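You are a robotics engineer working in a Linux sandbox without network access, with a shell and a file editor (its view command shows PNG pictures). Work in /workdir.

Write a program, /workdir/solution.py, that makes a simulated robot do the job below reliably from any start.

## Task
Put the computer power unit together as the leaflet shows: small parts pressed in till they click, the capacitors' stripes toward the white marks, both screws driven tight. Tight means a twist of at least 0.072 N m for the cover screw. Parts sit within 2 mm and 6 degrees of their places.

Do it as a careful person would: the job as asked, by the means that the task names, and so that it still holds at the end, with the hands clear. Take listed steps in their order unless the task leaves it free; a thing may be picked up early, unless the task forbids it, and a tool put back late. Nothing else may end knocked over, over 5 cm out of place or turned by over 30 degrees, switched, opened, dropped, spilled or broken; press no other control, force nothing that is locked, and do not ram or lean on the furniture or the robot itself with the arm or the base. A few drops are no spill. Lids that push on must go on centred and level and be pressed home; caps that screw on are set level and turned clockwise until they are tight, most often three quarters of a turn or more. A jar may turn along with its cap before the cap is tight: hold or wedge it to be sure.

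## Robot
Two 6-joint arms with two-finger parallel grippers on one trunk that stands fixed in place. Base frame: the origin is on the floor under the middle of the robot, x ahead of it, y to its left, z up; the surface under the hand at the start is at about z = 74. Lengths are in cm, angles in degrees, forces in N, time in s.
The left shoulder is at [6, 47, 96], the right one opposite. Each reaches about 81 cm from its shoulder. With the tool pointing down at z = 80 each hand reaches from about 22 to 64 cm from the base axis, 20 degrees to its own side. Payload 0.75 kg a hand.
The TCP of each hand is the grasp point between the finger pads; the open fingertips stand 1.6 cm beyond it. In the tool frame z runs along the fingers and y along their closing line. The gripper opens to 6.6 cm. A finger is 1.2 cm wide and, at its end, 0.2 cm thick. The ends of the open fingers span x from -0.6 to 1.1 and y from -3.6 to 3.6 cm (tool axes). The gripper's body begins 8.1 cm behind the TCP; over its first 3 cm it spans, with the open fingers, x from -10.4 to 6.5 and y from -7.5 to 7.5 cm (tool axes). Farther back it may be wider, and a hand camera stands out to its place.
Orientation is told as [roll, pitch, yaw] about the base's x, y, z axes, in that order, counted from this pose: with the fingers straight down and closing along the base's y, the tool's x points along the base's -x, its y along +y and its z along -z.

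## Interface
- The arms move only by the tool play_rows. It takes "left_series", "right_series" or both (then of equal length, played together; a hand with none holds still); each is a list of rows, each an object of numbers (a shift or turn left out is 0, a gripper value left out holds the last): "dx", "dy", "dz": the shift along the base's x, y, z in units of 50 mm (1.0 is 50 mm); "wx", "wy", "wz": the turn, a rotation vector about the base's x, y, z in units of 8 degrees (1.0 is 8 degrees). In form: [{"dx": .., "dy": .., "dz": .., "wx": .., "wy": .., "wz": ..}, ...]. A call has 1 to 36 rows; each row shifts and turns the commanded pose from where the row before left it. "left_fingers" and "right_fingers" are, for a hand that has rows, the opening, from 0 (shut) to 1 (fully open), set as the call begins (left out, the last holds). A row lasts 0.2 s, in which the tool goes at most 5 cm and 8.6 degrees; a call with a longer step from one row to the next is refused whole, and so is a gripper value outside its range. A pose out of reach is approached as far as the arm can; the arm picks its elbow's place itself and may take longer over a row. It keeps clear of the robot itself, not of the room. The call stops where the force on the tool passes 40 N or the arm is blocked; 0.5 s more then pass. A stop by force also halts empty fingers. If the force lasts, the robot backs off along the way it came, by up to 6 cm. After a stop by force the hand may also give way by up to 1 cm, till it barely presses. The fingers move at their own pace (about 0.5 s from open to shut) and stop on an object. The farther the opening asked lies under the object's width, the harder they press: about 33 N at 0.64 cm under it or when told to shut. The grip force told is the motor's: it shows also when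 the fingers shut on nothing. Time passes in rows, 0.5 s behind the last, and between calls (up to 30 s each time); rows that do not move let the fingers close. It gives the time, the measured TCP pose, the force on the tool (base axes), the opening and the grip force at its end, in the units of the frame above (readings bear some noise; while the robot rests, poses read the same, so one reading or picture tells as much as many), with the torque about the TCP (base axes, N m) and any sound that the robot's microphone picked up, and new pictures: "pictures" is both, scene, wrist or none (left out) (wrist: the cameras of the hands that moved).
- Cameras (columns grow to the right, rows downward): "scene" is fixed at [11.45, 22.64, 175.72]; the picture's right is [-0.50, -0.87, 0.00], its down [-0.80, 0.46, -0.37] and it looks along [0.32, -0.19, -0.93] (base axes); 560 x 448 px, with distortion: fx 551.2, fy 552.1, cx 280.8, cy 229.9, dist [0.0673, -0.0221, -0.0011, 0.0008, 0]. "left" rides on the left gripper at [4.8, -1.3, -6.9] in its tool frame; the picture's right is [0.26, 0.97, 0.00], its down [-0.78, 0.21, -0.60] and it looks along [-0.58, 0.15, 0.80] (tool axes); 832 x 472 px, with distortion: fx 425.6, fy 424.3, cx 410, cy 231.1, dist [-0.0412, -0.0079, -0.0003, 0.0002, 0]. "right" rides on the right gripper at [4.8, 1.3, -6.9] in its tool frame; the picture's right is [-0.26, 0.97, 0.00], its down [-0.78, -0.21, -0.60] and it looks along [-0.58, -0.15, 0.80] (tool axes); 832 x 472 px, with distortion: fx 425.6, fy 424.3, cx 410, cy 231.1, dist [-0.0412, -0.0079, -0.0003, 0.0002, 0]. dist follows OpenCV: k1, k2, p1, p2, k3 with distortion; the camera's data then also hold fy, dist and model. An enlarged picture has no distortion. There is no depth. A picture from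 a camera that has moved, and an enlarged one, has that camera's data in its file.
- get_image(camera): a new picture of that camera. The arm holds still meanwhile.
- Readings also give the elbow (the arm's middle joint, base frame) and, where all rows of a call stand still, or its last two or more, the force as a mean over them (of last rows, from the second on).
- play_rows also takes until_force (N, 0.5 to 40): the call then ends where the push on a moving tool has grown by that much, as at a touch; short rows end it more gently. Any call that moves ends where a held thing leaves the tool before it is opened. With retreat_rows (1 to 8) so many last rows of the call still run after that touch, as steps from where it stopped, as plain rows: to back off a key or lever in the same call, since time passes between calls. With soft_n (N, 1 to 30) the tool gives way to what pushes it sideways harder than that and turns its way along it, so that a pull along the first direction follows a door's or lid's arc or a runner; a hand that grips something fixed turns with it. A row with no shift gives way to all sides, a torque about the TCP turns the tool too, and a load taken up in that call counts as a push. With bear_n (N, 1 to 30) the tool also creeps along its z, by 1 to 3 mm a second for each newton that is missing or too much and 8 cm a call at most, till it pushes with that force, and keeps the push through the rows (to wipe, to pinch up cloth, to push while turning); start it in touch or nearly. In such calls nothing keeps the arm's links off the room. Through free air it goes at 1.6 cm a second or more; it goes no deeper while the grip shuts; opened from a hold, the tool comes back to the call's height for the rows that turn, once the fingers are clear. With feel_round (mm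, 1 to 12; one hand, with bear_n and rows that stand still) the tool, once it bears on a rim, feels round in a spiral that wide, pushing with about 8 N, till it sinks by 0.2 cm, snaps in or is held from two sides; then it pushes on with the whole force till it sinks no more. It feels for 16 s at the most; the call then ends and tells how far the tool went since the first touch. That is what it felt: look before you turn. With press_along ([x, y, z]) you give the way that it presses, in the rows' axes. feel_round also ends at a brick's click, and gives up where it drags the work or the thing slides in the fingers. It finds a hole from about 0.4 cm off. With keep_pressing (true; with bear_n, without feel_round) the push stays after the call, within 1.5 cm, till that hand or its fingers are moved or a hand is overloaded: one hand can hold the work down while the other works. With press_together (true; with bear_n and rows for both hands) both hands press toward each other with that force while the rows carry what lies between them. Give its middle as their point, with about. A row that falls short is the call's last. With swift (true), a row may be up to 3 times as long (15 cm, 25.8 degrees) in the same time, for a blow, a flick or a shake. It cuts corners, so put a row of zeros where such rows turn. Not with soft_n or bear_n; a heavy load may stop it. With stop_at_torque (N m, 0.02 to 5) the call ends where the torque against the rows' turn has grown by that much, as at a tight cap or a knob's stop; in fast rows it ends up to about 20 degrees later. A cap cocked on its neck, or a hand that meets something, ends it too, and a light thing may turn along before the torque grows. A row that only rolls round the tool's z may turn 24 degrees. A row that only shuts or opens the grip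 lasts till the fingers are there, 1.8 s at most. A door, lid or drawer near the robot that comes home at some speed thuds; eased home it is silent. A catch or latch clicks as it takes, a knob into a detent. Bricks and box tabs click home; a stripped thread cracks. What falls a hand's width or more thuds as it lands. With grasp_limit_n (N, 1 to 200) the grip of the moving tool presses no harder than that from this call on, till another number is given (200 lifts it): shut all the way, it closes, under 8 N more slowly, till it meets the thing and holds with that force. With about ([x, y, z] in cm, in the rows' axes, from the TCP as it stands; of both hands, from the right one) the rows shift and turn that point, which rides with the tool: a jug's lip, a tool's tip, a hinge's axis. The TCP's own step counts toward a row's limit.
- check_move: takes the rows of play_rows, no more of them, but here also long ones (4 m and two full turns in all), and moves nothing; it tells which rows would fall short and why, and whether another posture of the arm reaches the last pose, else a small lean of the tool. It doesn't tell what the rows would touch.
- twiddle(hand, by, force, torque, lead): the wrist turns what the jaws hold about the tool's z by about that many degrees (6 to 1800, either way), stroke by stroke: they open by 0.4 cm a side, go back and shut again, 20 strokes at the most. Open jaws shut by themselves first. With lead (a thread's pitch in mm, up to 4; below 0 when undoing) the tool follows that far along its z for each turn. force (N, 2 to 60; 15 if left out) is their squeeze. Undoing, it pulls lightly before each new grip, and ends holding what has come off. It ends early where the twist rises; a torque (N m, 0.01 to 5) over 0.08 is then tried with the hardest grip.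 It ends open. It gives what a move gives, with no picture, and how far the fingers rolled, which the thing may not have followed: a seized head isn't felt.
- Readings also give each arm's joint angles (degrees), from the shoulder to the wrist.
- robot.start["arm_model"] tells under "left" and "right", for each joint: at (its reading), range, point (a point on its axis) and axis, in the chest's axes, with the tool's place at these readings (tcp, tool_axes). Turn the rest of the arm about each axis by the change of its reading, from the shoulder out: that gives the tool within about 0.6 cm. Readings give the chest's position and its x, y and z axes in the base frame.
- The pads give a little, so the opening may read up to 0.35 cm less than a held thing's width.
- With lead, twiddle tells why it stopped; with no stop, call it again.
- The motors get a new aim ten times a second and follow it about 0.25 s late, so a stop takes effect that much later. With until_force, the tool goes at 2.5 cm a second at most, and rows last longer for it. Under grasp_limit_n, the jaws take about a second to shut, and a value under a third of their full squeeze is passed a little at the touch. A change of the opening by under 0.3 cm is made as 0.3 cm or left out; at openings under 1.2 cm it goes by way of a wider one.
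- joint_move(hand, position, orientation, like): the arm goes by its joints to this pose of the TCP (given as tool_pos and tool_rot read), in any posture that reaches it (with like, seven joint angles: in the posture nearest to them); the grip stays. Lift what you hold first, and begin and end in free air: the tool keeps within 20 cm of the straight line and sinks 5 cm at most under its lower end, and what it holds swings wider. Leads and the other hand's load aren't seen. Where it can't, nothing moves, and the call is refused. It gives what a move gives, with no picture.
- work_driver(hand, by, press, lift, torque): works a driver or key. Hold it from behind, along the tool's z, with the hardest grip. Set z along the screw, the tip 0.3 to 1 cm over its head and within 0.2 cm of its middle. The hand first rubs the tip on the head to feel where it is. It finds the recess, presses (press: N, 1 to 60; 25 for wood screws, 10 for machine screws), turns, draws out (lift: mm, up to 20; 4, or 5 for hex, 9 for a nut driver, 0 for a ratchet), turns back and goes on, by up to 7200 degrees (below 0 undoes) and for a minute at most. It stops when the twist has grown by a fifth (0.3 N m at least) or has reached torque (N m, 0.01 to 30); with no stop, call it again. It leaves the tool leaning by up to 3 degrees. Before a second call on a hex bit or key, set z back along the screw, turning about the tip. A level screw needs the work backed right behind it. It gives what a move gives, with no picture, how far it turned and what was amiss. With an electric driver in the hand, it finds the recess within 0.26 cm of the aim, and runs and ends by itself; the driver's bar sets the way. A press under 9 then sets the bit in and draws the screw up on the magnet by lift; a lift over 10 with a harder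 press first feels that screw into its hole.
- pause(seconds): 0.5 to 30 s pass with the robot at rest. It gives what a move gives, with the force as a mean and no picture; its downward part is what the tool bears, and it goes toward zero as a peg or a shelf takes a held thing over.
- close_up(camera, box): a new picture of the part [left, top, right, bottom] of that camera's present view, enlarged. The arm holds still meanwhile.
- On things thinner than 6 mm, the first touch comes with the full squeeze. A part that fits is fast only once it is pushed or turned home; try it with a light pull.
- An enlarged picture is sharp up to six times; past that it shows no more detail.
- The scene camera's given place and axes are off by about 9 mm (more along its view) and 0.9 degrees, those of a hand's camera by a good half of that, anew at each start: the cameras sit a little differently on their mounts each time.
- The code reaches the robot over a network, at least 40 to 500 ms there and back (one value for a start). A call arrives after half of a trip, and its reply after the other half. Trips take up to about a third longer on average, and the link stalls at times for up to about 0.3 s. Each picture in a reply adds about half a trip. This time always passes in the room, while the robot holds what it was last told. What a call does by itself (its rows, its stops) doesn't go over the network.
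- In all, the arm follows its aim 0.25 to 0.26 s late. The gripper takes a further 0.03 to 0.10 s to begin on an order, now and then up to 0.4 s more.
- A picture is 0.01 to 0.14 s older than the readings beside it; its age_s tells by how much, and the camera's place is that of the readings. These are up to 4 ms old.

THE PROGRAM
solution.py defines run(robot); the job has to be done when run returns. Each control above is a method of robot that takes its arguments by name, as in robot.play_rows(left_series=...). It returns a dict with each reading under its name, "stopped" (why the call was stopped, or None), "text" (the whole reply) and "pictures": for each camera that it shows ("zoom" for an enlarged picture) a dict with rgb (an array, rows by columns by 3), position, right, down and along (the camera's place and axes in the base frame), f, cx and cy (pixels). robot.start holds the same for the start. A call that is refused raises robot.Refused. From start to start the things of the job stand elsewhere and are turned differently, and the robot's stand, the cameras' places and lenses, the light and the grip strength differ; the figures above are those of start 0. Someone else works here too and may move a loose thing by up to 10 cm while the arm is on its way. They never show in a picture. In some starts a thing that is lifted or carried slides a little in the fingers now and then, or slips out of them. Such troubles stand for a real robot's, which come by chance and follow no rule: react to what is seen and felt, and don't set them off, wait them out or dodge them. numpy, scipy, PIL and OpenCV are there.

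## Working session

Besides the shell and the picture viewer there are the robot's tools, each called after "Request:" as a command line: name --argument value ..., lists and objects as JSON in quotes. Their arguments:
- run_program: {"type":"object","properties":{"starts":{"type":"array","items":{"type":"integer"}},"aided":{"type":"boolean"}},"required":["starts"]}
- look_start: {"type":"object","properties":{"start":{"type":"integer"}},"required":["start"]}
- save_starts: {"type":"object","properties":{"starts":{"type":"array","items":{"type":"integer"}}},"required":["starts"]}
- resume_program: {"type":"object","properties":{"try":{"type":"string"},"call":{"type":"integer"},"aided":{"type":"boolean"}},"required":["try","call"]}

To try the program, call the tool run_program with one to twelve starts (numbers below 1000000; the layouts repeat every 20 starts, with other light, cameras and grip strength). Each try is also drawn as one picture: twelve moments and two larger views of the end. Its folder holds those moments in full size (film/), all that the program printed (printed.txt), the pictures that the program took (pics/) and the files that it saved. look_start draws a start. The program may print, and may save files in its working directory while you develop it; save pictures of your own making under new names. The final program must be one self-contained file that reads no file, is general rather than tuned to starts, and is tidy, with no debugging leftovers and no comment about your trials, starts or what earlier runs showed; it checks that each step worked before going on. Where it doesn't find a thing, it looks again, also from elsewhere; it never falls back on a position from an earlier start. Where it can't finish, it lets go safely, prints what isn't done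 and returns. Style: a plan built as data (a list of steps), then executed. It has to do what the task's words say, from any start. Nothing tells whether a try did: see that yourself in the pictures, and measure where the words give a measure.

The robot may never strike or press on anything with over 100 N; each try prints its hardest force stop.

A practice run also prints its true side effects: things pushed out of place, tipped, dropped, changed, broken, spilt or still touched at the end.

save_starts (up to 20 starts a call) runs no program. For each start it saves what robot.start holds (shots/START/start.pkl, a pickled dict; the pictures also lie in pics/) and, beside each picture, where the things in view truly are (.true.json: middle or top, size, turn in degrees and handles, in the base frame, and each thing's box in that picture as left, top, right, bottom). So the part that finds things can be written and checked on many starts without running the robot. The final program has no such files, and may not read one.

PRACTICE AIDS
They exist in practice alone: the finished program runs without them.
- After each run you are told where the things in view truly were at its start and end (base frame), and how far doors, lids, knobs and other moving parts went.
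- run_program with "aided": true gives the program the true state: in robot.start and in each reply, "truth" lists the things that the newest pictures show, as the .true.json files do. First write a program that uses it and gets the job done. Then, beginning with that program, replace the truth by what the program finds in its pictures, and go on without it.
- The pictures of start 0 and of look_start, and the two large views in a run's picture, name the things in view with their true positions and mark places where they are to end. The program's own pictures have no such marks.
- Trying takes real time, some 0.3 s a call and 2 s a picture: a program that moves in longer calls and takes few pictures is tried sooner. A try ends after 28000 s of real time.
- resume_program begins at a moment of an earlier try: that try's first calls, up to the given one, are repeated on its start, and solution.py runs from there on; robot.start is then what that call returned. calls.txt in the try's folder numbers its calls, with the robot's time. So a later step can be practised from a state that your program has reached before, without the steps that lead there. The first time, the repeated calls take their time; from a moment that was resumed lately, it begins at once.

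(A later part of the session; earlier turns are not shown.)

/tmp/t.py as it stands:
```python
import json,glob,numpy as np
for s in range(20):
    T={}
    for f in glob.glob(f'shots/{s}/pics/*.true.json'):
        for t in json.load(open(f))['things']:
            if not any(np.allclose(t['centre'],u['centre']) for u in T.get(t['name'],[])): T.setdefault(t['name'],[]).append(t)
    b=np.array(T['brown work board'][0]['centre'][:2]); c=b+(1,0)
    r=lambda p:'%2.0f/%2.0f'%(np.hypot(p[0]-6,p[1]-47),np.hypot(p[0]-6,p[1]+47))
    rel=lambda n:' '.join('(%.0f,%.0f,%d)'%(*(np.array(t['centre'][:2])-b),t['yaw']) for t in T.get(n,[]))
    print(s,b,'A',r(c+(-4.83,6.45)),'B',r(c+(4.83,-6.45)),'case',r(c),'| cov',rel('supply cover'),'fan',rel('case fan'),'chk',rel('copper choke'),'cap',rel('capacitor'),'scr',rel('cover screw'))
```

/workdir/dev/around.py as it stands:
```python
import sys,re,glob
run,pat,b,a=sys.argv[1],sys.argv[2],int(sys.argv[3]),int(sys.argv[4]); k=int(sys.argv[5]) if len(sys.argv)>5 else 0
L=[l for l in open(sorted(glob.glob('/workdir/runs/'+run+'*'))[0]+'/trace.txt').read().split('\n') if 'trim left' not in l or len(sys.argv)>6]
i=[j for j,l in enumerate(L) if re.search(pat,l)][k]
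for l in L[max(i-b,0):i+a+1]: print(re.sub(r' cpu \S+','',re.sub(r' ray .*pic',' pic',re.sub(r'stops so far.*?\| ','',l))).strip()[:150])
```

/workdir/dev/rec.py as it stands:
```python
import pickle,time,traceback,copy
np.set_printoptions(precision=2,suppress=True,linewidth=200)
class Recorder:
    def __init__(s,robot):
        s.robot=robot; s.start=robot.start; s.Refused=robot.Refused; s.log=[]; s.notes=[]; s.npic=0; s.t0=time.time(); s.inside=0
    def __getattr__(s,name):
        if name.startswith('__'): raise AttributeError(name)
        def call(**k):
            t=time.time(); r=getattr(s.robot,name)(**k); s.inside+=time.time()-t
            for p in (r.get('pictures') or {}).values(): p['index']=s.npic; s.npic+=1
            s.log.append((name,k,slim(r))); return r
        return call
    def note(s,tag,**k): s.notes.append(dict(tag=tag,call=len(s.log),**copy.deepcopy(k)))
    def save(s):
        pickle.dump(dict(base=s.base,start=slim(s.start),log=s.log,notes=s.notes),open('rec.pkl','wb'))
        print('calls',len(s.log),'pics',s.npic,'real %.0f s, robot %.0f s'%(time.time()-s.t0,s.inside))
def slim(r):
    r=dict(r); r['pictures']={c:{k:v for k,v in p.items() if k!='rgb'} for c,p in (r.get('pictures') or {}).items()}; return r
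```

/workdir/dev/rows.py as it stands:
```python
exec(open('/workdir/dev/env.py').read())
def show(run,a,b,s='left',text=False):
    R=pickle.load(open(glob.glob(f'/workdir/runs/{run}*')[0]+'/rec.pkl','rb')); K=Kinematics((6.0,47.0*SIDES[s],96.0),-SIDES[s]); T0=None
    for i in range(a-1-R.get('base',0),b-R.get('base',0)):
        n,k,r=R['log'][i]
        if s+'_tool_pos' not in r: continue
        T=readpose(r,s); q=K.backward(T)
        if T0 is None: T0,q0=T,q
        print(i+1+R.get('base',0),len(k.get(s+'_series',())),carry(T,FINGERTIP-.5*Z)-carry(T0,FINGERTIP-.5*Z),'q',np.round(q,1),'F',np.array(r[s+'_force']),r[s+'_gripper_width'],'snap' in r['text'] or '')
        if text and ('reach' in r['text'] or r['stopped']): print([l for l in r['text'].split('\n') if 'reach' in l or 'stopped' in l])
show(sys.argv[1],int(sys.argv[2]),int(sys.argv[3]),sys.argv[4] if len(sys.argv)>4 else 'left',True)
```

```bash
cd /workdir && cat src/l_screws.py src/e_arm.py
```

```text
# ---------------------------------------------------------------- screws
# The fingertips run a screw down, which takes many turns; the driver then tightens it. Both work
# in clockwise strokes about the screw's axis, with the hand leaning where the screw is far away.

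HEADINGS = np.arange(0, 360, 5)
SPINS = np.array([pose(rotation=turn(angle * Z)) for angle in HEADINGS])
COVER_TOP, SHANK, HEAD_TOP, PITCH, FREE_RUN = 7.76, 1.18, 1.56, 0.07, 2300
TUBE_MOUTH, HANDLE_HEIGHT, HANDLE_WIDTH, DRIVER_LEAN = 7.54, 16.3, 3.3, 55
DRIVING_FORCE, TIGHT_TWIST = 10, 0.25
Stroke = namedtuple('Stroke', 'cost first span')


def about(centre, angle, hold):
    """The tool pose that a hold has on an upright axis through centre, at a heading."""
    return pose(centre, turn(angle * Z)) @ hold


def heading_costs(arm, terrain, centre, hold, opening, lift=1.0):
    """How awkward a hold is at each of the headings. A joint that whirls, or an arm at full stretch, is hard to steer."""
    tools = pose(centre) @ SPINS @ hold
    joints, cost = arm.joints_for(tools), stance_costs(arm, terrain, tools, opening, lift)
    with np.errstate(invalid='ignore'):
        jump, stretch = np.abs(joints - np.roll(joints, 1, 0)).max(1), joints[:, 2] - UPPER_ARM_BEND
        return np.where(jump < 20, cost + (jump / 12)**2 + (np.maximum(22 - stretch, 0) / 2.5)**2, np.inf)


def best_stroke(costs, spans, haste):
    """The stroke that best weighs an easy way and an easy start against a long span."""
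    strokes = []
    for span in spans:
        total = np.mean([np.roll(costs, k) for k in range(span // 5 + 1)], 0) + 1.5 * costs + haste / span
        strokes.append(Stroke(total.min(), HEADINGS[np.argmin(total)], span))
    return min(strokes)


def swing(arm, centre, hold, start, end, point=None, force=0.0):
    """Turn a hold about an upright axis from one heading to another, bearing down with a point of the hand if told."""
    angles = np.linspace(start, end, int(abs(end - start) / 6) + 2)[1:]
    path = arm.joints_for(np.array([about(centre, angle, hold) for angle in angles]))
    return arm.follow(path, force > 0, np.array([bearing(arm, point, -force * Z, joints) for joints in path]) if force else None)


def hole_of(scene, name):
    """The cover's hole that a screw stands in, in the cover's axes."""
    return np.sign(scene.beliefs[name].mean[0, 3] * SCREW_HOLE[0]) * np.array([*SCREW_HOLE, 0])


def reckon_screw(scene, name, turned):
    """Believe a screw to stand in its hole, as deep as that many degrees have taken it."""
    height = COVER_TOP - SHANK + max(FREE_RUN - turned, 0) / 360 * PITCH
    scene.put(name, 'cover', scene.pose_of('cover') @ pose(hole_of(scene, name) + height * Z), (0.03, 0.03, 0.05, 0.5, 0.5, 0.5))


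def finger_hold(lean):
    """The tool pose for pinching a head on the z axis with the fingertips on z = 0, and the point that pinches."""
    rotation, pinch = tool_rotation(0, lean), FINGERTIP + lean / 70 * X
    rise = (0.5 - abs(lean) / 70) * abs(math.sin(math.radians(lean)))
    return pose(rise * Z - rotation @ pinch, rotation), pinch


def run_down(scene, name):
    """Turn a screw in with the fingertips till it is finger-tight; they slip on it from then on."""
    def centre(height):
        return carry(scene.pose_of('cover'), hole_of(scene, name) + (COVER_TOP + height) * Z)

    def offer(arm, terrain, lean):
        stroke = best_stroke(heading_costs(arm, terrain, centre(0.5), finger_hold(lean)[0], 2.2), range(50, 171, 20), 300)
        return stroke.cost + (lean / 30)**2, stroke, arm, lean

    terrains = [(arm, scene.terrain(arm, [name])) for arm in scene.arms.values()]
    offers = [offer(arm, terrain, lean) for arm, terrain in terrains for lean in (0, 15, -15, 25, -25, 35, -35)]
    cost, (_, first, span), arm, lean = min(offers, key=lambda entry: entry[0])
    if np.isinf(cost):
        raise Trouble(f'no hand can turn the {name}')
    (hold, pinch), turned, misses = finger_hold(lean), 0.0, 0
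    travel(scene, arm, about(centre(2.5), first, hold), 2.2)
    while turned < 1.15 * FREE_RUN:
        reckon_screw(scene, name, turned)
        scene.look(arm, scene.outline_of(name, 1.0), not turned)
        trim(arm, about(centre(0.3), first, hold), pinch, 0.08, 0.25)
        lower(arm, about(centre(-0.2), first, hold), pinch, 2)
        arm.set_opening(0.0, 4)
        gained = 0.0
        if 0.6 < arm.opening < 1.0:
            swing(arm, centre(-0.05), hold, first, first - span, pinch, 2.0)
            gained = span + tip_error(arm, about(centre(0), first - span, hold), pinch)[5]
        arm.set_opening(2.2, 3)
        swing(arm, centre(0.6), hold, first - gained, first)
        turned, misses = turned + max(gained - 5, 0), 0 if gained > 20 else misses + 1
        if misses > 5:
            raise Trouble(f'the fingers get no grip on the {name}')
    reckon_screw(scene, name, turned)
    scene.loosen(name, spread_of(0, 0, 0.25, 0, 0, 0))
    scene.look(arm, scene.outline_of(name, 1.0), False)
    proud = scene.beliefs[name].mean[2, 3] - (COVER_TOP - SHANK)
    glide(arm, about(centre(3.0), first, hold))
    reckon_screw(scene, name, turned)
    if proud > 0.24:
        raise Trouble(f'the {name} has not gone down')
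    return True


class Driver(Hold):
    """The screwdriver, held aslant in the right hand. The left hand's camera watches its tip."""

    def __init__(self, scene, angle):
        """Take the driver from its tube, at a heading that is a given one to within quarter turns, or at any."""
        arm, handle = scene.arms['right'], HANDLE_HEIGHT * Z
        scene.loosen('driver', spread_of(0.2, 0.2, 0.05, 1.5, 1.5, 0))
        if go_and_see(scene, [arm], carry(scene.pose_of('driver'), handle), 24, [Z - Y, Z - X]):
            scene.look(arm, scene.outline_of('driver', 2.0), True, 'driver')
        hold, place = pose(handle, tool_rotation(0, DRIVER_LEAN)) @ pose(-0.2 * X), scene.pose_of('driver')
        costs = heading_costs(arm, scene.terrain(arm), place[:3, 3], hold, 5.0, TUBE_MOUTH + 4)
        if angle is not None:
            costs += (wrapped(4 * (HEADINGS - angle)) / 8)**2
        self.helper, self.taken_at = scene.arms['left'], HEADINGS[np.argmin(costs)]
        tool = about((0, 0, 0), self.taken_at - heading(place[:3, 0]), hold)
        super().__init__(scene, arm, 'driver', Grasp(tool, handle, tool[:3, 1], HANDLE_WIDTH, HANDLE_WIDTH, 0))
        self.pick()

    def grips(self):
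        return HANDLE_WIDTH - 1.2 < self.arm.opening < HANDLE_WIDTH + 0.25

    def tip(self):
        return self.in_hand()[:3, 3]

    def hold(self):
        """The tool pose that stands the driver upright on the origin."""
        up = self.in_hand()[:3, 2]
        across = unit(Y - up * up[1])
        rotation = np.array([np.cross(across, up), across, up])
        return pose(-rotation @ self.tip(), rotation)

    def look(self, target, shift, wide=False):
        """Look at the tip and a target under it, allowing that the driver has shifted so much in the hand."""
        scene, arm = self.scene, self.arm
        arm.crept(arm.read, scene.robot.pause(seconds=0.5))
        if not self.grips():
            raise Trouble('the driver has slipped')
        scene.loosen('driver', self.doubt(self.in_hand(), shift) + spread_of(0.03, 0.03, 0.03, 0.1, 0.1, 0.1))
        around = np.vstack([target + corners(*[(-1.5, 1.5)] * 3), scene.pose_of('driver')[:3, 3] + 3 * Z])
        share, count = scene.look(self.helper, around, wide, 'driver').support('driver')
        if share < 0.45 and count > 10:
            raise Trouble('the driver has turned in the fingers')

    def watch(self, target):
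        """Bring the helper's camera to see the tip over a target from two sides in turn."""
        scene, helper = self.scene, self.helper
        slants = [turn(angle * Z) @ X + rise * Z for angle in range(45, 200, 22) for rise in (0.7, 1.2)]
        choices = sorted(((cost + penalty, tool) for distance, penalty in ((28, 0), (38, 0), (48, 6))
                          for cost, _, tool in viewpoints(scene, helper, target, distance, slants)), key=lambda choice: choice[0])
        ways = [unit((tool @ helper.mount)[:3, 3] - target) for _, tool in choices]
        pairs = [(choices[j][0] + choices[k][0] + 40 * max(ways[j] @ ways[k] - 0.8, 0), k, j)
                 for j, k in itertools.combinations_with_replacement(range(len(choices)), 2)]
        scene.loosen('driver', spread_of(0.2, 0.2, 0.2, 0.5, 0.5, 0.1))
        for shift, k in zip((0.7, 0.0), min(pairs, default=())[1:]):
            carry_to(scene, helper, choices[k][1], FULL_OPENING)
            helper.unsettle(0.2)
            self.look(target, shift, True)

    def seat(self, head, angle):
        """Lower the tip into the recess of the head that head() locates, and press on it."""
        def goal(height):
            return about(head() + height * Z, angle, self.hold())

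        for _ in range(6):
            for height in (0.35, 0.15):
                trim(self.arm, goal(height), self.tip(), 0.07, 0.2)
                self.look(head(), 0.03)
            lower(self.arm, goal(-0.45), self.tip())
            self.look(head(), 0.1)
            miss = self.scene.pose_of('driver')[:3, 3] - head()
            if norm(miss[:2]) < 0.15 and -0.45 < miss[2] < 0.05:
                self.arm.follow([self.arm.joints] * 3, True, np.array([bearing(self.arm, self.tip(), -DRIVING_FORCE * Z)] * 3))
                self.look(head(), 0.3)
                return
            glide(self.arm, goal(0.8))
            self.look(head(), 0.15)
        raise Trouble('the driver does not find the recess')

    def twists(self, centre, first, span, force):
        """Turn clockwise in small steps, as far as the arm reaches; yields each heading and the twist read there."""
        hold = self.hold()
        for angle in range(first - 5, first - span - 1, -5):
            if not self.arm.joints_for(about(centre, angle, hold))[2] > UPPER_ARM_BEND + 8:
                return
            swing(self.arm, centre, hold, angle + 5, angle, self.tip(), force)
            yield angle, self.arm.reply['right_moment'][2]

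    def stroke(self, head):
        """Drive a screw by one stroke; returns whether it came tight, and how far the hand turned.

        The joints' friction shows in the twist, so the stroke is first made in free air.
        """
        scene, arm = self.scene, self.arm
        costs = heading_costs(arm, scene.terrain(arm), head() + 0.5 * Z, self.hold(), HANDLE_WIDTH)
        cost, first, span = best_stroke(costs, range(30, 131, 10), 400)
        if np.isinf(cost):
            raise Trouble('the driver does not reach the screw')
        travel(scene, arm, about(head() + 1.5 * Z, first, self.hold()))
        idle = dict(self.twists(head() + 1.5 * Z, first, span, 0.0))
        swing(arm, head() + 1.5 * Z, self.hold(), min(idle, default=first), first)
        self.watch(head())
        self.seat(head, first)
        park(scene, self.helper)
        tight, angle, before = False, first, 0.0
        for angle, twist in self.twists(head() - 0.3 * Z, first, first - min(idle, default=first), DRIVING_FORCE):
            twist -= max(idle[angle], np.median(list(idle.values())))
            tight, before = min(twist, before + 0.1) > TIGHT_TWIST, twist
            if tight:
                break
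        swing(arm, head() - 0.3 * Z, self.hold(), angle, angle + 10, self.tip(), 3.0)
        self.draw_out(angle + 10)
        return tight, first - angle

    def draw_out(self, angle):
        """Lift the bit out of the recess, turning it to and fro under a growing pull if it sticks."""
        arm, start = self.arm, self.scene.pose_of('driver')[:3, 3]
        for count in range(8):
            arm.ease()
            goal = about(start + (0.9 + 0.4 * count) * Z, angle - 4 * (count % 2), self.hold())
            arm.follow(straight(arm, arm.tool(), goal, 0.3), True)
            if self.scene.pose_of('driver')[2, 3] > start[2] + 0.6:
                glide(arm, shifted(arm.tool(), 1.2 * Z))
                return
        raise Trouble('the bit does not come out of the screw')

    def put_aside(self):
        """Stand the driver in its tube, turned as it was. If it has slipped out, it is looked for there."""
        scene, arm, stand = self.scene, self.arm, np.array([*DRIVER_STAND, 0])
        if self.has_lost():
            scene.put('driver', 'world', self.rest, HELD_READY['driver'][1])
            return

        def goal(height):
            return about(stand + height * Z, self.taken_at, self.hold())

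        travel(scene, arm, goal(TUBE_MOUTH + 1.5))
        self.watch(stand + TUBE_MOUTH * Z)
        for _ in range(4):
            trim(arm, goal(TUBE_MOUTH + 0.6), self.tip(), 0.1)
            lower(arm, goal(TUBE_MOUTH - 0.9), self.tip())
            self.look(stand + TUBE_MOUTH * Z, 0.1)
            miss = scene.pose_of('driver')[:3, 3] - stand
            if norm(miss[:2]) < 0.6 and miss[2] < TUBE_MOUTH - 0.4:
                break
            glide(arm, goal(TUBE_MOUTH + 1.0))
            self.look(stand + TUBE_MOUTH * Z, 0.3)
        else:
            raise Trouble('the driver does not find its tube')
        park(scene, self.helper)
        glide(arm, goal(0.7))
        lower(arm, goal(-0.1), self.tip())
        self.let_go('world')
        glide(arm, shifted(arm.tool(), 4.0 * Z))


def tighten(scene, name):
    """Drive a screw till its twist rises.

    The bit takes the cross only every quarter turn. Where a stroke is shorter than that, the driver
    is taken anew, so that the next stroke goes on where the last one ended.
    """
    angle = None

    def attempt(scene):
        nonlocal angle
        driver = scene.hold or Driver(scene, angle)
        for _ in range(4):
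            tight, span = driver.stroke(lambda: carry(scene.pose_of(name), HEAD_TOP * Z))
            if tight or span < 100:
                break
        angle = driver.taken_at + span - 10
        return tight

    persist(scene, attempt)
# ---------------------------------------------------------------- arms

SIDES = {'left': 1, 'right': -1}
FULL_OPENING = 6.6
ROW_SHIFT, ROW_TURN = 5.0, 8.0
FRICTION_BAND = np.array([0.2, 0.58, 0.24, 0.06, 0.05, 0.15])
ROCKING = np.array([0, 0, 0, 0, 0, 1.2])
GRAVITY_SAG = np.array([0.0, -1.4, -0.2, 0.0, 0.0, 0.0])
STIFFNESS = np.array([0.75, 4.6, 4.0, 0.52, 0.85, 0.18])
WANDER = np.array([0.05, 0.05, 0.05, 0.2, 0.2, 0.2])


class Trouble(Exception):
    """A step went wrong; the text tells how."""


def camera_pose(picture):
    axes = np.c_[picture['right'], picture['down'], picture['along']]
    return pose(picture['position'], Rotation.from_matrix(axes).as_matrix())


def as_row(step):
    return dict(zip(('dx', 'dy', 'dz', 'wx', 'wy', 'wz'), (step / np.repeat([ROW_SHIFT, ROW_TURN], 3)).tolist()))


def rows_between(start, end):
    step = gap(start, end)
    count = int(max(norm(step[:3]) / ROW_SHIFT, norm(step[3:]) / ROW_TURN) / 0.95) + 1
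    return [as_row(step / count)] * count


class Motors:
    """Drives an arm by its joint readings.

    A joint moves only once its command is ahead of it by its friction band. That
    lead is tracked, and is added to each move in the way that the joint has to go.
    """

    def __init__(self, robot, side):
        self.robot, self.side = robot, side
        self.kinematics = Kinematics((6.0, 47.0 * SIDES[side], 96.0), -SIDES[side])
        self.lead, self.push, self.clicked = np.zeros(6), np.zeros(6), False
        self.read(robot.start)

    def read(self, reply):
        side = self.side
        rotation = Rotation.from_euler('xyz', reply[side + '_tool_rot'], degrees=True).as_matrix() @ DOWN
        self.reply = reply
        self.locate(pose(reply[side + '_tool_pos'], rotation))
        self.opening = reply[side + '_gripper_width']
        self.force = np.array(reply.get(side + '_mean force', reply[side + '_force']))
        self.clicked |= 'snap' in reply['text'] or 'click' in reply['text']

    def locate(self, reading):
        self.reading, self.joints = reading, self.kinematics.backward(reading)

    def crept(self, note, news):
        """Note where the arm is after it has stood still: its joints creep towards the command meanwhile."""
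        command = self.joints + self.lead
        note(news)
        self.lead = command - self.joints

    def leverage(self, joints):
        """How much each joint is loaded, against a hand that is 50 cm out."""
        return np.array([1, norm((self.kinematics.forward(joints)[:3, 3] - self.kinematics.shoulder)[:2]) / 50, 1, 1, 1, 1])

    def rows(self, commands):
        tools = [self.kinematics.forward(q + GRAVITY_SAG * self.leverage(q)) for q in [self.joints + self.lead, *commands]]
        return [row for start, end in zip(tools, tools[1:]) for row in rows_between(start, end)]

    def play(self, commands, fine=False, **options):
        """Lead the command through these joint angles; tells whether every row was played.

        The robot ignores steps under about a millimetre, so fine moves rock the hand a little as they go.
        """
        if not np.isfinite(commands).all():
            raise Trouble(f'the {self.side} hand cannot reach that far')
        if fine:
            commands = [q + ROCKING * (-1)**k for k, q in enumerate(commands + commands[-1:])] + commands[-1:]
        rows = self.rows(commands)
        for first in range(0, len(rows), 36):
            self.read(self.robot.play_rows(**{self.side + '_series': rows[first:first + 36]}, **options))
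            if self.reply['stopped'] or 'out of reach' in self.reply['text']:
                self.lead, self.push = np.zeros(6), np.zeros(6)
                return False
        self.lead = commands[-1] - self.joints
        return True

    def follow(self, path, touching=False, pushes=None, **options):
        """Move along these joint angles, with a further lead for each if it is to push; tells whether every row was played."""
        band = FRICTION_BAND * self.leverage(path[-1])
        lead, way, commands = self.lead - self.push, np.zeros(6), []
        last = turned = self.joints
        for joints in path:
            now = np.where(np.abs(joints - last) > 0.03, np.sign(joints - last), 0)
            turned = np.where(now * way < 0, last, turned)
            way, last = np.where(now, now, way), np.where(now, joints, last)
            lead = np.where(now, now * np.maximum(band, now * lead), lead)
            commands.append(joints + lead)
        pushes = np.zeros((len(commands), 6)) if pushes is None else pushes
        commands, self.push = list(commands + pushes), pushes[-1]
        if not self.play(commands + commands[-1:], **options):
            return False
        if not touching:
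            self.lead = np.where((self.joints - turned) * way > 0.1, way * band, self.lead)
        return True

    def ease(self):
        """Have the next move begin without the lead that has built up against something."""
        self.push = self.lead

    def set_opening(self, width, wait=3):
        fingers = {self.side + '_fingers': float(np.clip(width / FULL_OPENING, 0, 1))}
        self.play([self.joints + self.lead] * wait, **fingers)

    def gape(self):
        """The true gap between the fingers; the reading is less while they squeeze."""
        return self.opening + 0.15 * (self.reply[self.side + '_finger_force'] > 15)

    def may_reach(self, joints):
        """Whether the robot finds this posture clear of its own body."""
        tools = [self.kinematics.forward(q) for q in np.linspace(self.joints, joints, 8)]
        rows = [as_row(gap(start, end)) for start, end in zip(tools, tools[1:])]
        return "robot's body" not in self.robot.check_move(**{self.side + '_series': rows})['text']


class Arm(Motors):
    """An arm in the world's axes. A Kalman filter learns, from each look, where the hand truly is.

    Its state holds four errors of six numbers each: of the robot's stand, of the
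    joint readings, of the hand on the wrist, and a small rest that wanders as the arm moves.
    """

    def __init__(self, robot, side):
        self.errors, self.stand = np.zeros(24), np.eye(4)
        self.doubt = spread_of(1.5, 1.5, 1, 0.4, 0.4, 2, *[2.0] * 6, *[0.12] * 3, *[0.7] * 3, *WANDER)
        self.reading, self.failed_poses = None, []
        super().__init__(robot, side)
        self.mount = self.told_mount = inverse(self.reading) @ camera_pose(robot.start['pictures'][side])

    def locate(self, reading):
        before = self.reading
        super().locate(reading)
        if before is not None:
            kept = math.exp(-norm(gap(before, self.reading) / np.repeat([8.0, 25.0], 3)))
            fade = np.r_[np.ones(18), np.full(6, kept)]
            self.errors *= fade
            self.doubt *= np.outer(fade, fade)
            self.doubt[18:, 18:] += (1 - kept**2) * spread_of(*WANDER)

    def unsettle(self, slack):
        """Allow that the hand is this much farther off than usual, as it is in a new kind of posture."""
        self.doubt[18:, 18:] += spread_of(*[slack] * 3, *[1.5 * slack] * 3)

    def ends(self):
        stand, _, hand, wander = self.errors.reshape(4, 6)
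        return nudged(np.eye(4), stand) @ self.stand, nudged(np.eye(4), hand + wander)

    def tool(self, joints=None):
        stand, hand = self.ends()
        return stand @ self.kinematics.forward((self.joints if joints is None else joints) + self.errors[6:12]) @ hand

    def joints_for(self, tools):
        stand, hand = self.ends()
        return self.kinematics.backward(inverse(stand) @ tools @ inverse(hand)) - self.errors[6:12]

    def jacobian(self, joints=None):
        joints = self.joints if joints is None else joints
        return both(self.ends()[0]) @ self.kinematics.jacobian(joints + self.errors[6:12])

    def spine(self):
        """Points along the hand and the forearm."""
        tool, points, _ = self.kinematics.chain(self.joints + self.errors[6:12])
        return carry(self.ends()[0], np.linspace([tool[:3, 3], points[3]], points[[3, 2]], 4).reshape(-1, 3))

    def sensitivity(self):
        tool = self.tool()
        return np.hstack([lever(tool[:3, 3]), self.jacobian(), both(tool), both(tool)])

    def belief(self):
        rows = self.sensitivity()
        return Belief(self.side, 'world', self.tool(), rows @ self.doubt @ rows.T)

    def learn(self, belief):
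        """Take over what a fit made of this arm's own belief."""
        rows, before = self.sensitivity(), self.belief().spread
        gain = self.doubt @ rows.T @ np.linalg.inv(before)
        for _ in range(3):
            self.errors += gain @ gap(self.tool(), belief.mean)
        self.doubt -= gain @ (before - belief.spread) @ gain.T
```

```bash
cd /workdir && for s in 82 84 85 86 87; do echo == $s; grep -v '^Done' runs/053_start$s/printed.txt | grep -i -E 'setback|could not|trouble|not done' | cut -c1-160; done; python3 dev/around.py 053_start82 'cover has slipped' 45 25
```

```text
== 82
Setback: the capacitor 2 has not clicked.
Setback: the cover has slipped.
Setback: the cover is not to be found.
Could not put on the cover: the cover is not to be found.
== 84
Setback: the capacitor 1 is not where it was.
Setback: no hand can take the capacitor 1.
Could not press in the first capacitor: no hand can take the capacitor 1.
== 85
Setback: the fan does not come up.
Setback: the right hand was stopped short of its goal.
Setback: the cover is not to be found.
Setback: the fan is not to be found.
Setback: the fan is not where it was.
Setback: no hand can take the fan.
Could not slide in the fan: no hand can take the fan.
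== 86
Setback: the right hand was stopped short of its goal.
Setback: the right hand finds no clear way.
Could not press in the first capacitor: the right hand finds no clear way.
Trouble in clearing the hands: the right hand finds no clear way.
== 87
Setback: the driver has turned in the fingers.
Setback: the right hand was stopped on its way.
Setback: the driver is not where it was.
Could not drive the first screw tight: the driver is not where it was.
[753 t1282] PLAY left True: heard: snap
[754 t1283] pressed None clicked 1
SNAP s7 call 756
Done: press in the second capacitor.
[759 t1296] travel left (-7.22 34.16 25.36|79 -138 17) q [ 12 -11 117  19  83  68]
[760 t1296] look lw reg 0.84/298 pic 209
[762 t1301] travel left (-11.36 28.21 16.24|-62 161 27) q [ 51   1 120 -15  75  99]
[764 t1301] look lwz reg 0.86/266 fan 0.91/280 (-10.44 35.35 0.01|0 0 -24) pic 211
[764 t1301] examined fan (-9.50 35.34 0.01|0 -0 -24)
[767 t1304] PLAN fan left lean 22>23 w2.5 final True to (-1.27 -5.99 1.89|-0 -0 -0)
[768 t1308] travel left (-9.71 35.27 12.20|33 154 -6) q [ 31 -20 153  -9  25  11]
[770 t1308] look lwz reg 0.80/702 fan 0.86/283 (-10.46 35.35 0.00|0 0 -24) pic 213
[773 t1313] look lz reg 0.80/233 fan 0.86/177 (-10.47 35.34 0.01|0 0 -24) pic 214
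[781 t1326] look lz reg 0.84/168 fan 0.89/152 (-11.04 35.44 2.78|0 1 -25) pic 215
[781 t1326] picked fan opening 2.39
[783 t1335] travel left (-1.27 -5.67 19.21|0 158 0) q [ 67  53  30 -23  88  67]
[785 t1335] look lwz reg 0.78/1179 fan 0.81/187 (-2.04 -5.61 10.53|0 0 -0) pic 217
[787 t1338] look lz reg 0.81/721 fan 0.81/118 (-2.12 -5.68 8.84|-0 -0 0) pic 218
[796 t1352] look lz reg 0.80/962 fan 0.83/90 (-2.11 -6.00 5.30|-0 -1 0) pic 219
[809 t1372] touch left [ 0.01  0.07  0.06  0.07  0.41 -0.71] F [-6.9 15.5 -3.8]
[814 t1381] touch left [ 0.01  0.08 -0.21 -0.2  -0.2  -0.59] F [-9.7 20.4  0.2]
[815 t1381] look lz reg 0.81/995 fan 0.68/85 (-2.25 -6.03 1.82|0 1 1) pic 220
[816 t1382] pressed None clicked 0
[821 t1402] travel right (-1.33 -5.97 11.87|137 -116 0) q [ 53  37  71   1  72 -42]
[823 t1402] look rwz reg 0.85/2237 fan 0.93/188 (-2.19 -5.95 0.25|0 0 0) pic 222
[833 t1418] touch left [-0.03  0.04 -0.63  0.81 -0.26  0.55] F [-3.9 -4.2  4. ]
[838 t1424] pressed None clicked 0
[842 t1428] look rwz reg 0.83/2286 fan 0.90/172 (-2.17 -5.95 0.23|-0 0 0) pic 224
[842 t1428] sits_right True (-2.17 -5.95 0.23|-0 0 0)
SNAP s8 call 842
Done: slide in the fan.
SNAP s9 call 842
Done: have the screws within reach still.
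[844 t1432] travel right (2.59 -19.70 28.69|125 -104 26) q [ 46  26  61 -18 108 -53]
[845 t1432] look rw reg 0.82/685 pic 225
[847 t1432] PLAN cover right lean 8>7 w4.2 final True to (0.94 0.04 0.77|0 -0 -180)
[848 t1436] travel right (5.04 -19.10 13.61|124 -123 9) q [ 40  29  82  -4  74 -44]
[850 t1436] look rwz reg 0.83/755 cover 0.84/610 (4.05 -19.60 0.03|-0 -0 -0) pic 227
[853 t1441] look rz reg 0.85/199 cover 0.79/327 (4.03 -19.60 0.01|0 -0 -0) pic 228
[860 t1453] look rz reg 0.81/158 cover 0.79/276 (3.70 -19.80 2.29|-1 1 -0) pic 229
[860 t1453] picked cover opening 4.14
[862 t1464] travel right (0.94 -0.28 20.59|-122 -122 -10) q [ 52  42  46   8  85 147]
[864 t1464] look rwz reg 0.82/156 cover 0.79/557 (-0.05 0.71 10.42|1 -6 180) pic 231
[869 t1472] look rz reg 0.82/108 cover 0.81/278 (-0.04 -0.08 8.89|1 1 180) pic 232
[880 t1492] PLAY right False: stopped in row 13 (right hand): the held thing left the tool; the commanded pose is now the measured one
Setback: the cover has slipped.
[883 t1498] FORGET cover
[885 t1501] travel right (-2.16 -0.26 36.45|-111 -124 -39) q [ 56  23  51   7  78 143]
[887 t1501] look rwz reg 0.32/2011 pic 234
[889 t1507] travel right (-14.71 2.47 31.53|26 163 19) q [ 75  25  56 -11  86  97]
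[891 t1507] look rwz reg 0.37/2552 pic 236
[891 t1507] fallen cover False False up False
[893 t1513] travel right (-0.62 -1.89 19.58|-59 -149 -31) q [47 30 72 28 65 85]
[894 t1513] look rw reg 0.17/1364 pic 237
[896 t1516] travel right (-2.22 4.03 17.54|-59 -149 -31) q [52 39 60 27 66 92]
[897 t1516] look rw reg 0.19/1392 pic 238
[899 t1519] travel right (0.48 -4.46 17.79|-54 -147 -12) q [44 40 57 26 86 86]
[900 t1519] look rw reg 0.20/1282 pic 239
[903 t1523] travel right (6.15 4.69 17.67|-85 -139 -36) q [ 48  49  42  21  68 112]
[904 t1523] look rw reg 0.16/1176 pic 240
[907 t1528] travel right (9.85 -5.69 17.69|-103 -123 -21) q [ 37  43  52  24  75 117]
[908 t1528] look rw reg 0.29/1057 pic 241
[910 t1532] travel right (-8.40 6.79 17.61|-79 -138 -17) q [ 59  42  54  23  73 119]
[911 t1532] look rw reg 0.34/1433 pic 242
[913 t1535] travel right (-8.76 -4.70 17.80|-54 -147 -11) q [51 27 80 27 74 89]
[914 t1535] look rw reg 0.37/955 pic 243
[916 t1540] travel right (14.18 2.54 17.57|-126 -98 -53) q [ 45  46  52  11  44 149]
[917 t1540] look rw reg 0.60/583 pic 244
[919 t1543] travel right (14.80 -5.62 17.70|-134 -106 -43) q [ 41  38  62   5  51 147]
[920 t1543] look rw reg 0.31/679 pic 245
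[922 t1547] travel right (-2.56 13.62 17.29|-105 -115 -47) q [ 61  46  52  14  46 145]
```

```bash
cd /workdir && cat dev/t.py dev/full.py | cut -c1-220
```

```text
exec(open('/workdir/dev/off.py').read())
exec(open('/workdir/dev/rec.py').read()); exec(open('/workdir/dev/hooks.py').read())
def scene_at(run,name):
    R=loadrec(run); n=[n for n in R['notes'] if n['tag']=='snap' and n['name']==name][-1]
    rep=[r for c,k,r in R['log'][:n['call']] if 'left_tool_pos' in r][-1]
    return restore(Fake({'start':rep}),n['state'])
class Frozen(Scene):
    def __init__(s,note):
        s.P=note['poses']; s.arms={k:None for k in SIDES}; s.hold=None
        s.beliefs={n:Belief(n,p,inverse(s.P[p])@s.P[n],spread_of(.1,.1,.1,2,2,2)) for n,p in note['parents'].items()}
    def pose_of(s,n): return s.P[n] if n in SIDES else Scene.pose_of(s,n)
def view_of(R,note,k=0): return View(picof(R,note['pics'][k]),note['side'],note['mount'],finger_bodies(note['side'],note['gape'],True))
def crop(v,poses,p,r=3.0,size=200):
    px=v.project(poses,np.array([p],float))[0]; d=norm(v.camera(poses)[:3,3]-p); h=max(int(r*v.f/d),4)
    M=np.float32([[size/2/h,0,size/2-px[0]*size/2/h],[0,size/2/h,size/2-px[1]*size/2/h]]); return cv2.warpAffine(v.rgb,M,(size,size),flags=cv2.INTER_CUBIC)
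def all_pics(R): return [q for n,k,r in R['log'] for q in r['pictures'].values()]
def zooms_after(R,note):
    """enlarged pictures taken right after a look, from the same place"""
    out=[]; 
    for n,k,r in R['log'][note['call']:]:
        if n!='close_up': break
        out.append(View(picof(R,r['pictures']['zoom']),note['side'],note['mount'],finger_bodies(note['side'],note['gape'],True)))
    return out
def short(T): return '(%.2f %.2f %.2f|%.0f %.0f %.0f)'%(*T[:3,3],*turn_vector(T))
def zoomin(R,n,name,at=(0,0,0.4),size=(400,300),k=-1,scale=1.0,dots=True):
    f=refit(R,n).draw()
    for d in f.drawings: d.match(f.poses,4*d.view.zoom); d.pull(f.poses,f.names,0.8)
    v=f.views[k]; im=overlay(f.drawings[k],f.poses) if dots else v.rgb
    px=v.project(f.poses,carry(f.poses[name],np.array([at],float)))[0]
    M=np.float32([[scale,0,size[0]/2-px[0]*scale],[0,scale,size[1]/2-px[1]*scale]]); return cv2.warpAffine(im,M,size,flags=cv2.INTER_AREA)
def note_of(R,pic): return [n for n in looks(R) if pic in n['pics']][-1]
def scene_after(run,snap,pic):
    """the scene of a snapshot, with poses and readings as of a later look"""
    R=loadrec(run); S=scene_at(run,snap); n=note_of(R,pic); P=n['poses']
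    rep=[r for c,k,r in R['log'][:n['call']] if 'left_tool_pos' in r][-1]
    for a in S.arms.values():
        a.read(rep); a.stand=P[a.side]@inverse(a.tool())@a.ends()[0]; a.errors[:6]=0
    S.beliefs={k:Belief(k,p,inverse(P[p])@P[k],spread_of(.1,.1,.1,2,2,2)) for k,p in n['parents'].items()}
    return R,S
def short(T): return '(%.2f %.2f %.2f|%.0f %.0f %.0f)'%(*T[:3,3],*turn_vector(T))
import builtins
TRACE=[]
def print(*a,**k):
    t=' '.join(map(str,a)); TRACE.append(t)
    if not t.startswith(('  [','SNAP','Done','Not done','Setback: dropped')) and TRACE.count(t)==1: builtins.print(t[:1500 if 'Traceback' in t else 90],flush=True)
def trace(robot):
    G=globals()
    def say(*a): print('  [%d t%.0f]'%(len(robot.log)+robot.base,next((r['time'] for n,k,r in reversed(robot.log) if 'time' in r),0)),*a,flush=True)
    def wrap(owner,name,tell):
        old=owner[name] if isinstance(owner,dict) else getattr(owner,name)
        def new(*a,**k):
            t=time.process_time(); r=old(*a,**k); m=tell(r,time.process_time()-t,*a,**k)
            if m: say(m)
            return r
        owner.__setitem__(name,new) if isinstance(owner,dict) else setattr(owner,name,new)
    def look(fit,t,S,arm,around=None,wide=True,focus=None,enough=0):
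        s='look %s%s reg %.2f/%d'%(arm.side[0],'w'*wide+'z'*(around is not None),*fit.support('world',*fit.riders('case')))
        if focus: s+=' %s %.2f/%d %s'%(focus,*fit.support(focus),short(inverse(S.pose_of('case'))@S.pose_of(focus)))
        if focus and S.hold and S.hold.name==focus: s+=' ray %s'%unit(S.pose_of(focus)[:3,3]-(arm.tool()@arm.mount)[:3,3])
        return s+' pic %s'%fit.views[-1].index
    wrap(Scene,'look',look)
    wrap(Scene,'forget',lambda r,t,S,n:'FORGET '+n)
    wrap(G,'spot_part',lambda r,t,S,a,v,n:r and 'spotted %s %s'%(n,short(S.pose_of(n))))
    wrap(G,'spot_fallen',lambda r,t,S,v,T,n:'fallen %s %s %s up %s cpu %.0f'%(n,r,r and short(S.pose_of(n)),r and S.pose_of(n)[:3,2],t))
    wrap(G,'plan_move',lambda m,t,S,n,*a:m and 'PLAN %s %s lean %.0f>%.0f w%.1f final %s to %s cpu %.0f'%(n,m.arm.side,*[math.degrees(math.acos(min(1,-(p@m.grasp.tool)[2,2]))) for p in (S.pose_of(n),m.target)],m.grasp.wi
    wrap(G,'trim',lambda r,t,a,g,p,*x:'trim left %s'%tip_error(a,g,p))
    wrap(G,'lower',lambda r,t,a,g,p,*x:'lower left %s F %s'%(tip_error(a,g,p),a.force))
    wrap(G,'press',lambda r,t,a,p,m,s=None:'pressed %s clicked %d'%(s,a.clicked))
    wrap(G,'touch_down',lambda r,t,a,g,p:'touch left %s F %s'%(tip_error(a,g,p),a.force))
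    wrap(Motors,'ease',lambda r,t,a:'ease at %s F %s'%(a.tool()[:3,3],a.force))
    wrap(Hold,'pick',lambda r,t,H:'picked %s opening %.2f'%(H.name,H.arm.opening))
    wrap(G,'plan_fetch',lambda m,t,S,n:m and 'FETCH %s %s %s w%.1f span %.1f'%(n,m.arm.side,short(S.pose_of(n)@m.grasp.tool),m.grasp.width,m.grasp.span))
    wrap(G,'travel',lambda r,t,S,a,g,o=None:'travel %s %s q %s cpu %.1f'%(a.side,short(a.tool()),np.round(a.joints).astype(int),t))
    wrap(Hold,'is_stuck',lambda r,t,H:'STUCK %s'%r)
    wrap(G,'examine',lambda r,t,S,n:'examined %s %s'%(n,short(S.pose_of(n))))
    wrap(G,'sits_right',lambda r,t,S,a,n,f:'sits_right %s %s'%(r,short(S.beliefs[n].mean)))
    wrap(G,'best_stroke',lambda r,t,*a:len(a[1])>8 and 'stroke %s'%(r,))
    wrap(G,'reckon_screw',lambda r,t,S,n,turned:'turned %.0f'%turned)
    wrap(Motors,'play',lambda r,t,a,*x,**k:(not r or 'heard' in a.reply['text']) and 'PLAY %s %s: %s'%(a.side,r,' | '.join(l for l in a.reply['text'].split('\n') if any(w in l for w in ('heard','stop','reach')))[:200]))
    tw=Driver.twists
    def twists(D,c,first,span,force):
        got=[]
        try:
            for x in tw(D,c,first,span,force): got.append(x[1]); yield x
        finally: say('twists from',first,'F',force,np.array(got))
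    Driver.twists=twists
    wrap(Driver,'stroke',lambda r,t,*a:'STROKE %s'%(r,))
    wrap(Driver,'seat',lambda r,t,D,head,angle:'seated %s'%(D.scene.pose_of('driver')[:3,3]-head()))
def run(robot):
    robot=Recorder(robot); instrument(robot); trace(robot)
    try:
        if 'STATE' in globals(): S=restore(robot,STATE); pass
        else: S=Scene(robot)
        def snapped(k,f):
            def g(S,*a):
                try: f(S,*a)
                except Exception as e:
                    if not isinstance(e,Trouble): print(traceback.format_exc()[-900:])
                    raise
                snapshot(S,'s%d'%k)
            return g
        if 'experiment' in globals(): experiment(S)
        else: carry_out(S,[(t,snapped(k,f),*a) for k,(t,f,*a) in enumerate(PLAN) if FIRST<=k<=LAST])
    except Exception: print(traceback.format_exc()[-1500:])
    robot.save(); open('trace.txt','w').write('\n'.join(TRACE)+'\n')
```

```bash
cd /workdir && export OMP_NUM_THREADS=1 OPENBLAS_NUM_THREADS=1; python3 dev/rows.py 053_start82 866 882 right | cut -c1-170; echo; python3 dev/around.py 053_start85 'fan does not come up' 32 32
```

```text
866 4 [0. 0. 0.] q [ 53.5  45.   43.4   5.5  86.8 148.1] F [-10.9 -14.6  -7. ] 4.14 
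867 5 [0.05 0.03 0.02] q [ 53.5  45.   43.3   5.4  86.7 147. ] F [14.8 19.  -0.7] 4.14 
868 5 [-0.08 -0.07  0.25] q [ 53.5  44.8  43.3   5.4  87.1 148.1] F [ 6.   7.9 -4.8] 4.14 
870 4 [-0.06 -0.16  0.34] q [ 53.5  44.5  43.6   5.2  87.1 148.2] F [-1.4 -1.7 -7. ] 4.14 
871 4 [-0.08  0.07  0.37] q [ 53.5  44.6  43.4   5.6  86.8 147.5] F [ 6.3  8.9 -3. ] 4.14 
872 4 [0.04 0.04 0.34] q [ 53.6  44.4  43.8   5.3  86.3 148.1] F [14.7 20.1  0.7] 4.14 
873 4 [-0.1   0.01  0.36] q [ 53.6  44.4  43.7   5.5  86.7 147.6] F [ 6.3  8.8 -3.9] 4.14 
874 4 [ 0.01 -0.07  0.48] q [ 53.6  44.5  43.5   5.1  86.9 147.8] F [ 6.7  8.7 -2.1] 4.14 
875 4 [-0.11 -0.01  0.47] q [ 53.6  44.5  43.5   5.4  86.9 148.1] F [-0.3 -0.6 -6.7] 4.14 
876 4 [0.06 0.12 0.46] q [ 53.6  44.4  43.7   5.1  86.1 148. ] F [13.7 18.4 -0.4] 4.14 
877 4 [-0.2 -0.1  0.9] q [ 53.6  44.4  42.7   5.4  88.  147.6] F [-4.8 -6.5 -6.8] 4.14 
878 5 [-0.08 -0.02  0.3 ] q [ 53.6  44.7  43.3   5.3  87.  147.8] F [-11.1 -16.2  -5.5] 4.14 
879 4 [0.01 0.05 0.27] q [ 53.6  44.8  43.2   5.2  86.8 148.2] F [-7.7 -9.2 -5.2] 4.14 
880 24 [-0.    0.09 -3.17] q [ 53.6  44.7  50.    5.5  79.8 147.7] F [-7.  -8.3 -1.2] 0.0 
['stopped in row 13 (right hand): the held thing left the tool; the commanded pose is now the measured one']
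881 13 [-0.07 -0.08 -6.91] q [ 53.4  46.   54.9   5.9  74.  146.9] F [-7.3 -9.9 -0.1] 0.0 
882 4 [ 0.1  -0.04 -6.74] q [ 53.4  45.8  54.9   5.7  73.7 146.6] F [11.1 14.2 -2.1] 0.0 

[532 t953] look lwz reg 0.71/2360 capacitor 2 0.73/258 (4.13 2.98 3.81|-0 -0 -0) pic 158
[537 t961] look lz reg 0.71/1096 capacitor 2 0.70/140 (4.21 3.14 1.97|-0 1 -0) pic 159
[546 t975] touch left [-0.15 -0.   -0.43  0.97 -0.51 -2.  ] F [-9.7 12.   2.9]
[547 t975] look lz reg 0.67/1066 capacitor 2 0.67/135 (4.30 3.18 1.30|-1 1 2) pic 160
[551 t981] PLAY left True: heard: snap
[552 t982] pressed None clicked 1
SNAP s7 call 554
Done: press in the second capacitor.
[557 t994] travel left (3.63 34.43 25.56|-170 -29 -37) q [  23    9   92  -20   61 -129]
[558 t994] look lw reg 0.81/419 pic 161
[560 t998] travel left (6.22 40.12 16.26|151 58 -9) q [   1   27   82   18   71 -142]
[562 t998] look lwz reg 0.70/1302 fan 0.87/409 (2.37 33.10 -0.03|0 0 -31) pic 163
[562 t998] examined fan (3.40 33.11 -0.04|0 0 -31)
[565 t1001] PLAN fan left lean 0>0 w2.5 final False to (-11.08 1.80 -0.03|0 0 80)
[566 t1007] travel left (3.83 33.09 12.14|48 173 1) q [ 17  29  85  -2  66 -11]
[568 t1007] look lwz reg 0.79/671 fan 0.79/264 (2.40 33.09 -0.05|0 1 -31) pic 165
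[570 t1011] look lz reg 0.80/343 fan 0.84/152 (2.41 33.08 -0.05|-0 1 -31) pic 166
[576 t1021] look lz reg 0.81/355 fan 0.84/142 (2.09 33.16 2.38|0 1 -31) pic 167
[576 t1021] picked fan opening 2.41
[577 t1028] travel left (-10.72 2.18 11.01|115 -138 -1) q [ 56  44  61  -2  76 138]
[579 t1028] look lwz reg 0.76/1747 fan 0.86/253 (-11.81 1.74 2.60|1 0 80) pic 169
[586 t1040] look lwz reg 0.77/1983 fan 0.89/265 (-12.04 1.68 0.01|0 0 80) pic 171
[588 t1044] travel left (-10.13 0.62 25.46|103 -123 22) q [ 50  30  61  17  74 130]
[589 t1044] look lw reg 0.77/1133 pic 172
[591 t1049] travel left (-17.46 3.32 16.93|29 167 -3) q [ 65  25  83 -10  64  50]
[593 t1049] look lwz reg 0.77/2410 fan 0.87/370 (-12.00 1.67 -0.00|0 0 80) pic 174
[593 t1049] examined fan (-11.04 1.68 -0.06|-0 -0 80)
[596 t1052] PLAN fan right lean 8>8 w2.5 final True to (-1.23 -5.97 1.83|0 -0 0)
[598 t1066] travel right (-11.21 1.04 11.97|-134 -113 -9) q [ 57  45  56   2  74 157]
[600 t1066] look rwz reg 0.81/1342 fan 0.77/368 (-12.03 1.67 -0.00|0 -0 80) pic 176
[604 t1073] look rz reg 0.78/703 fan 0.89/198 (-12.07 1.67 0.03|0 0 80) pic 177
[610 t1085] PLAY right False: stopped in row 11 (right hand): the held thing left the tool; the commanded pose is now the measured one
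Setback: the fan does not come up.
[611 t1087] FORGET fan
[613 t1090] travel right (-12.52 2.01 25.35|-111 -125 -39) q [ 58  26  68   4  61 141]
[615 t1090] look rwz reg 0.75/2175 pic 179
[617 t1095] travel right (-20.37 3.60 22.43|27 163 18) q [ 71  31  63 -13  74  94]
[619 t1095] look rwz reg 0.67/2674 pic 181
[619 t1095] fallen fan True (-11.00 1.76 0.00|-0 -0 80) up [-0.01  0.    1.  ]
[621 t1101] travel right (-13.23 1.12 26.35|-58 -149 -31) q [52 32 57 23 79 93]
[622 t1101] look rw reg 0.77/1139 pic 182
[624 t1105] travel right (-18.57 3.27 18.41|26 163 19) q [ 69  32  69 -13  66  93]
[626 t1105] look rwz reg 0.78/2229 fan 0.85/316 (-11.95 1.74 -0.01|-0 0 81) pic 184
[626 t1105] examined fan (-10.99 1.76 -0.05|-0 -0 81)
[629 t1108] PLAN fan right lean 15>15 w2.5 final True to (-1.25 -5.97 1.85|0 -0 -0)
[630 t1114] travel right (-11.31 1.78 12.02|-109 128 14) q [ 56  43  61   6  65 -26]
[632 t1114] look rwz reg 0.76/3488 fan 0.82/341 (-12.03 1.71 0.03|-0 0 80) pic 186
[634 t1117] look rz reg 0.77/1655 fan 0.88/192 (-11.99 1.72 0.02|-0 0 80) pic 187
[650 t1144] look rz reg 0.78/1313 fan 0.88/191 (-12.12 1.56 2.65|-1 1 81) pic 188
[650 t1144] picked fan opening 2.41
[652 t1150] travel right (-1.04 -5.43 19.59|-0 163 -1) q [ 50  44  45 -14  83  53]
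[654 t1150] look rwz reg 0.78/904 fan 0.78/283 (-2.02 -5.55 10.76|-0 -1 -0) pic 190
[656 t1153] look rz reg 0.73/580 fan 0.84/150 (-2.09 -5.59 8.98|-0 -0 0) pic 191
[668 t1172] look rz reg 0.69/657 fan 0.88/143 (-2.09 -6.01 5.49|0 0 0) pic 192
[678 t1188] touch left [ 0.19  0.    0.06  0.3  -0.81  0.11] F [-6.2 -4.1 -3.7]
[685 t1200] touch left [-0.13 -0.18  0.13 -0.36 -0.12 -0.06] F [2.2 2.1 0. ]
[686 t1200] look rz reg 0.65/639 fan 0.58/139 (-3.02 -5.92 1.45|-0 7 -0) pic 193
[690 t1208] look rz reg 0.73/553 fan 0.62/167 (-2.12 -6.02 5.67|0 -0 -0) pic 194
[699 t1222] touch left [-0.21 -0.08 -0.38  0.2   1.09  0.94] F [-1.2 -1.5 -1.9]
[703 t1228] touch left [-0.41 -0.37 -2.99  0.02  1.79  0.37] F [7.7 9.3 1.4]
[704 t1228] look rz reg 0.77/468 fan 0.62/160 (-1.36 -5.65 4.63|0 -5 -1) pic 195
[710 t1236] look rz reg 0.74/593 fan 0.87/125 (-1.32 -6.01 5.14|-0 -5 -1) pic 196
[721 t1254] touch left [-0.2   0.02  0.33  0.82 -0.69  0.12] F [-10.9  -9.4  -3.9]
[727 t1264] touch left [-0.34  0.04  0.22 -0.06  0.18  0.16] F [4.3 5.8 2.2]
[728 t1264] look rz reg 0.67/604 fan 0.76/120 (-1.62 -5.99 1.42|0 -2 0) pic 197
```

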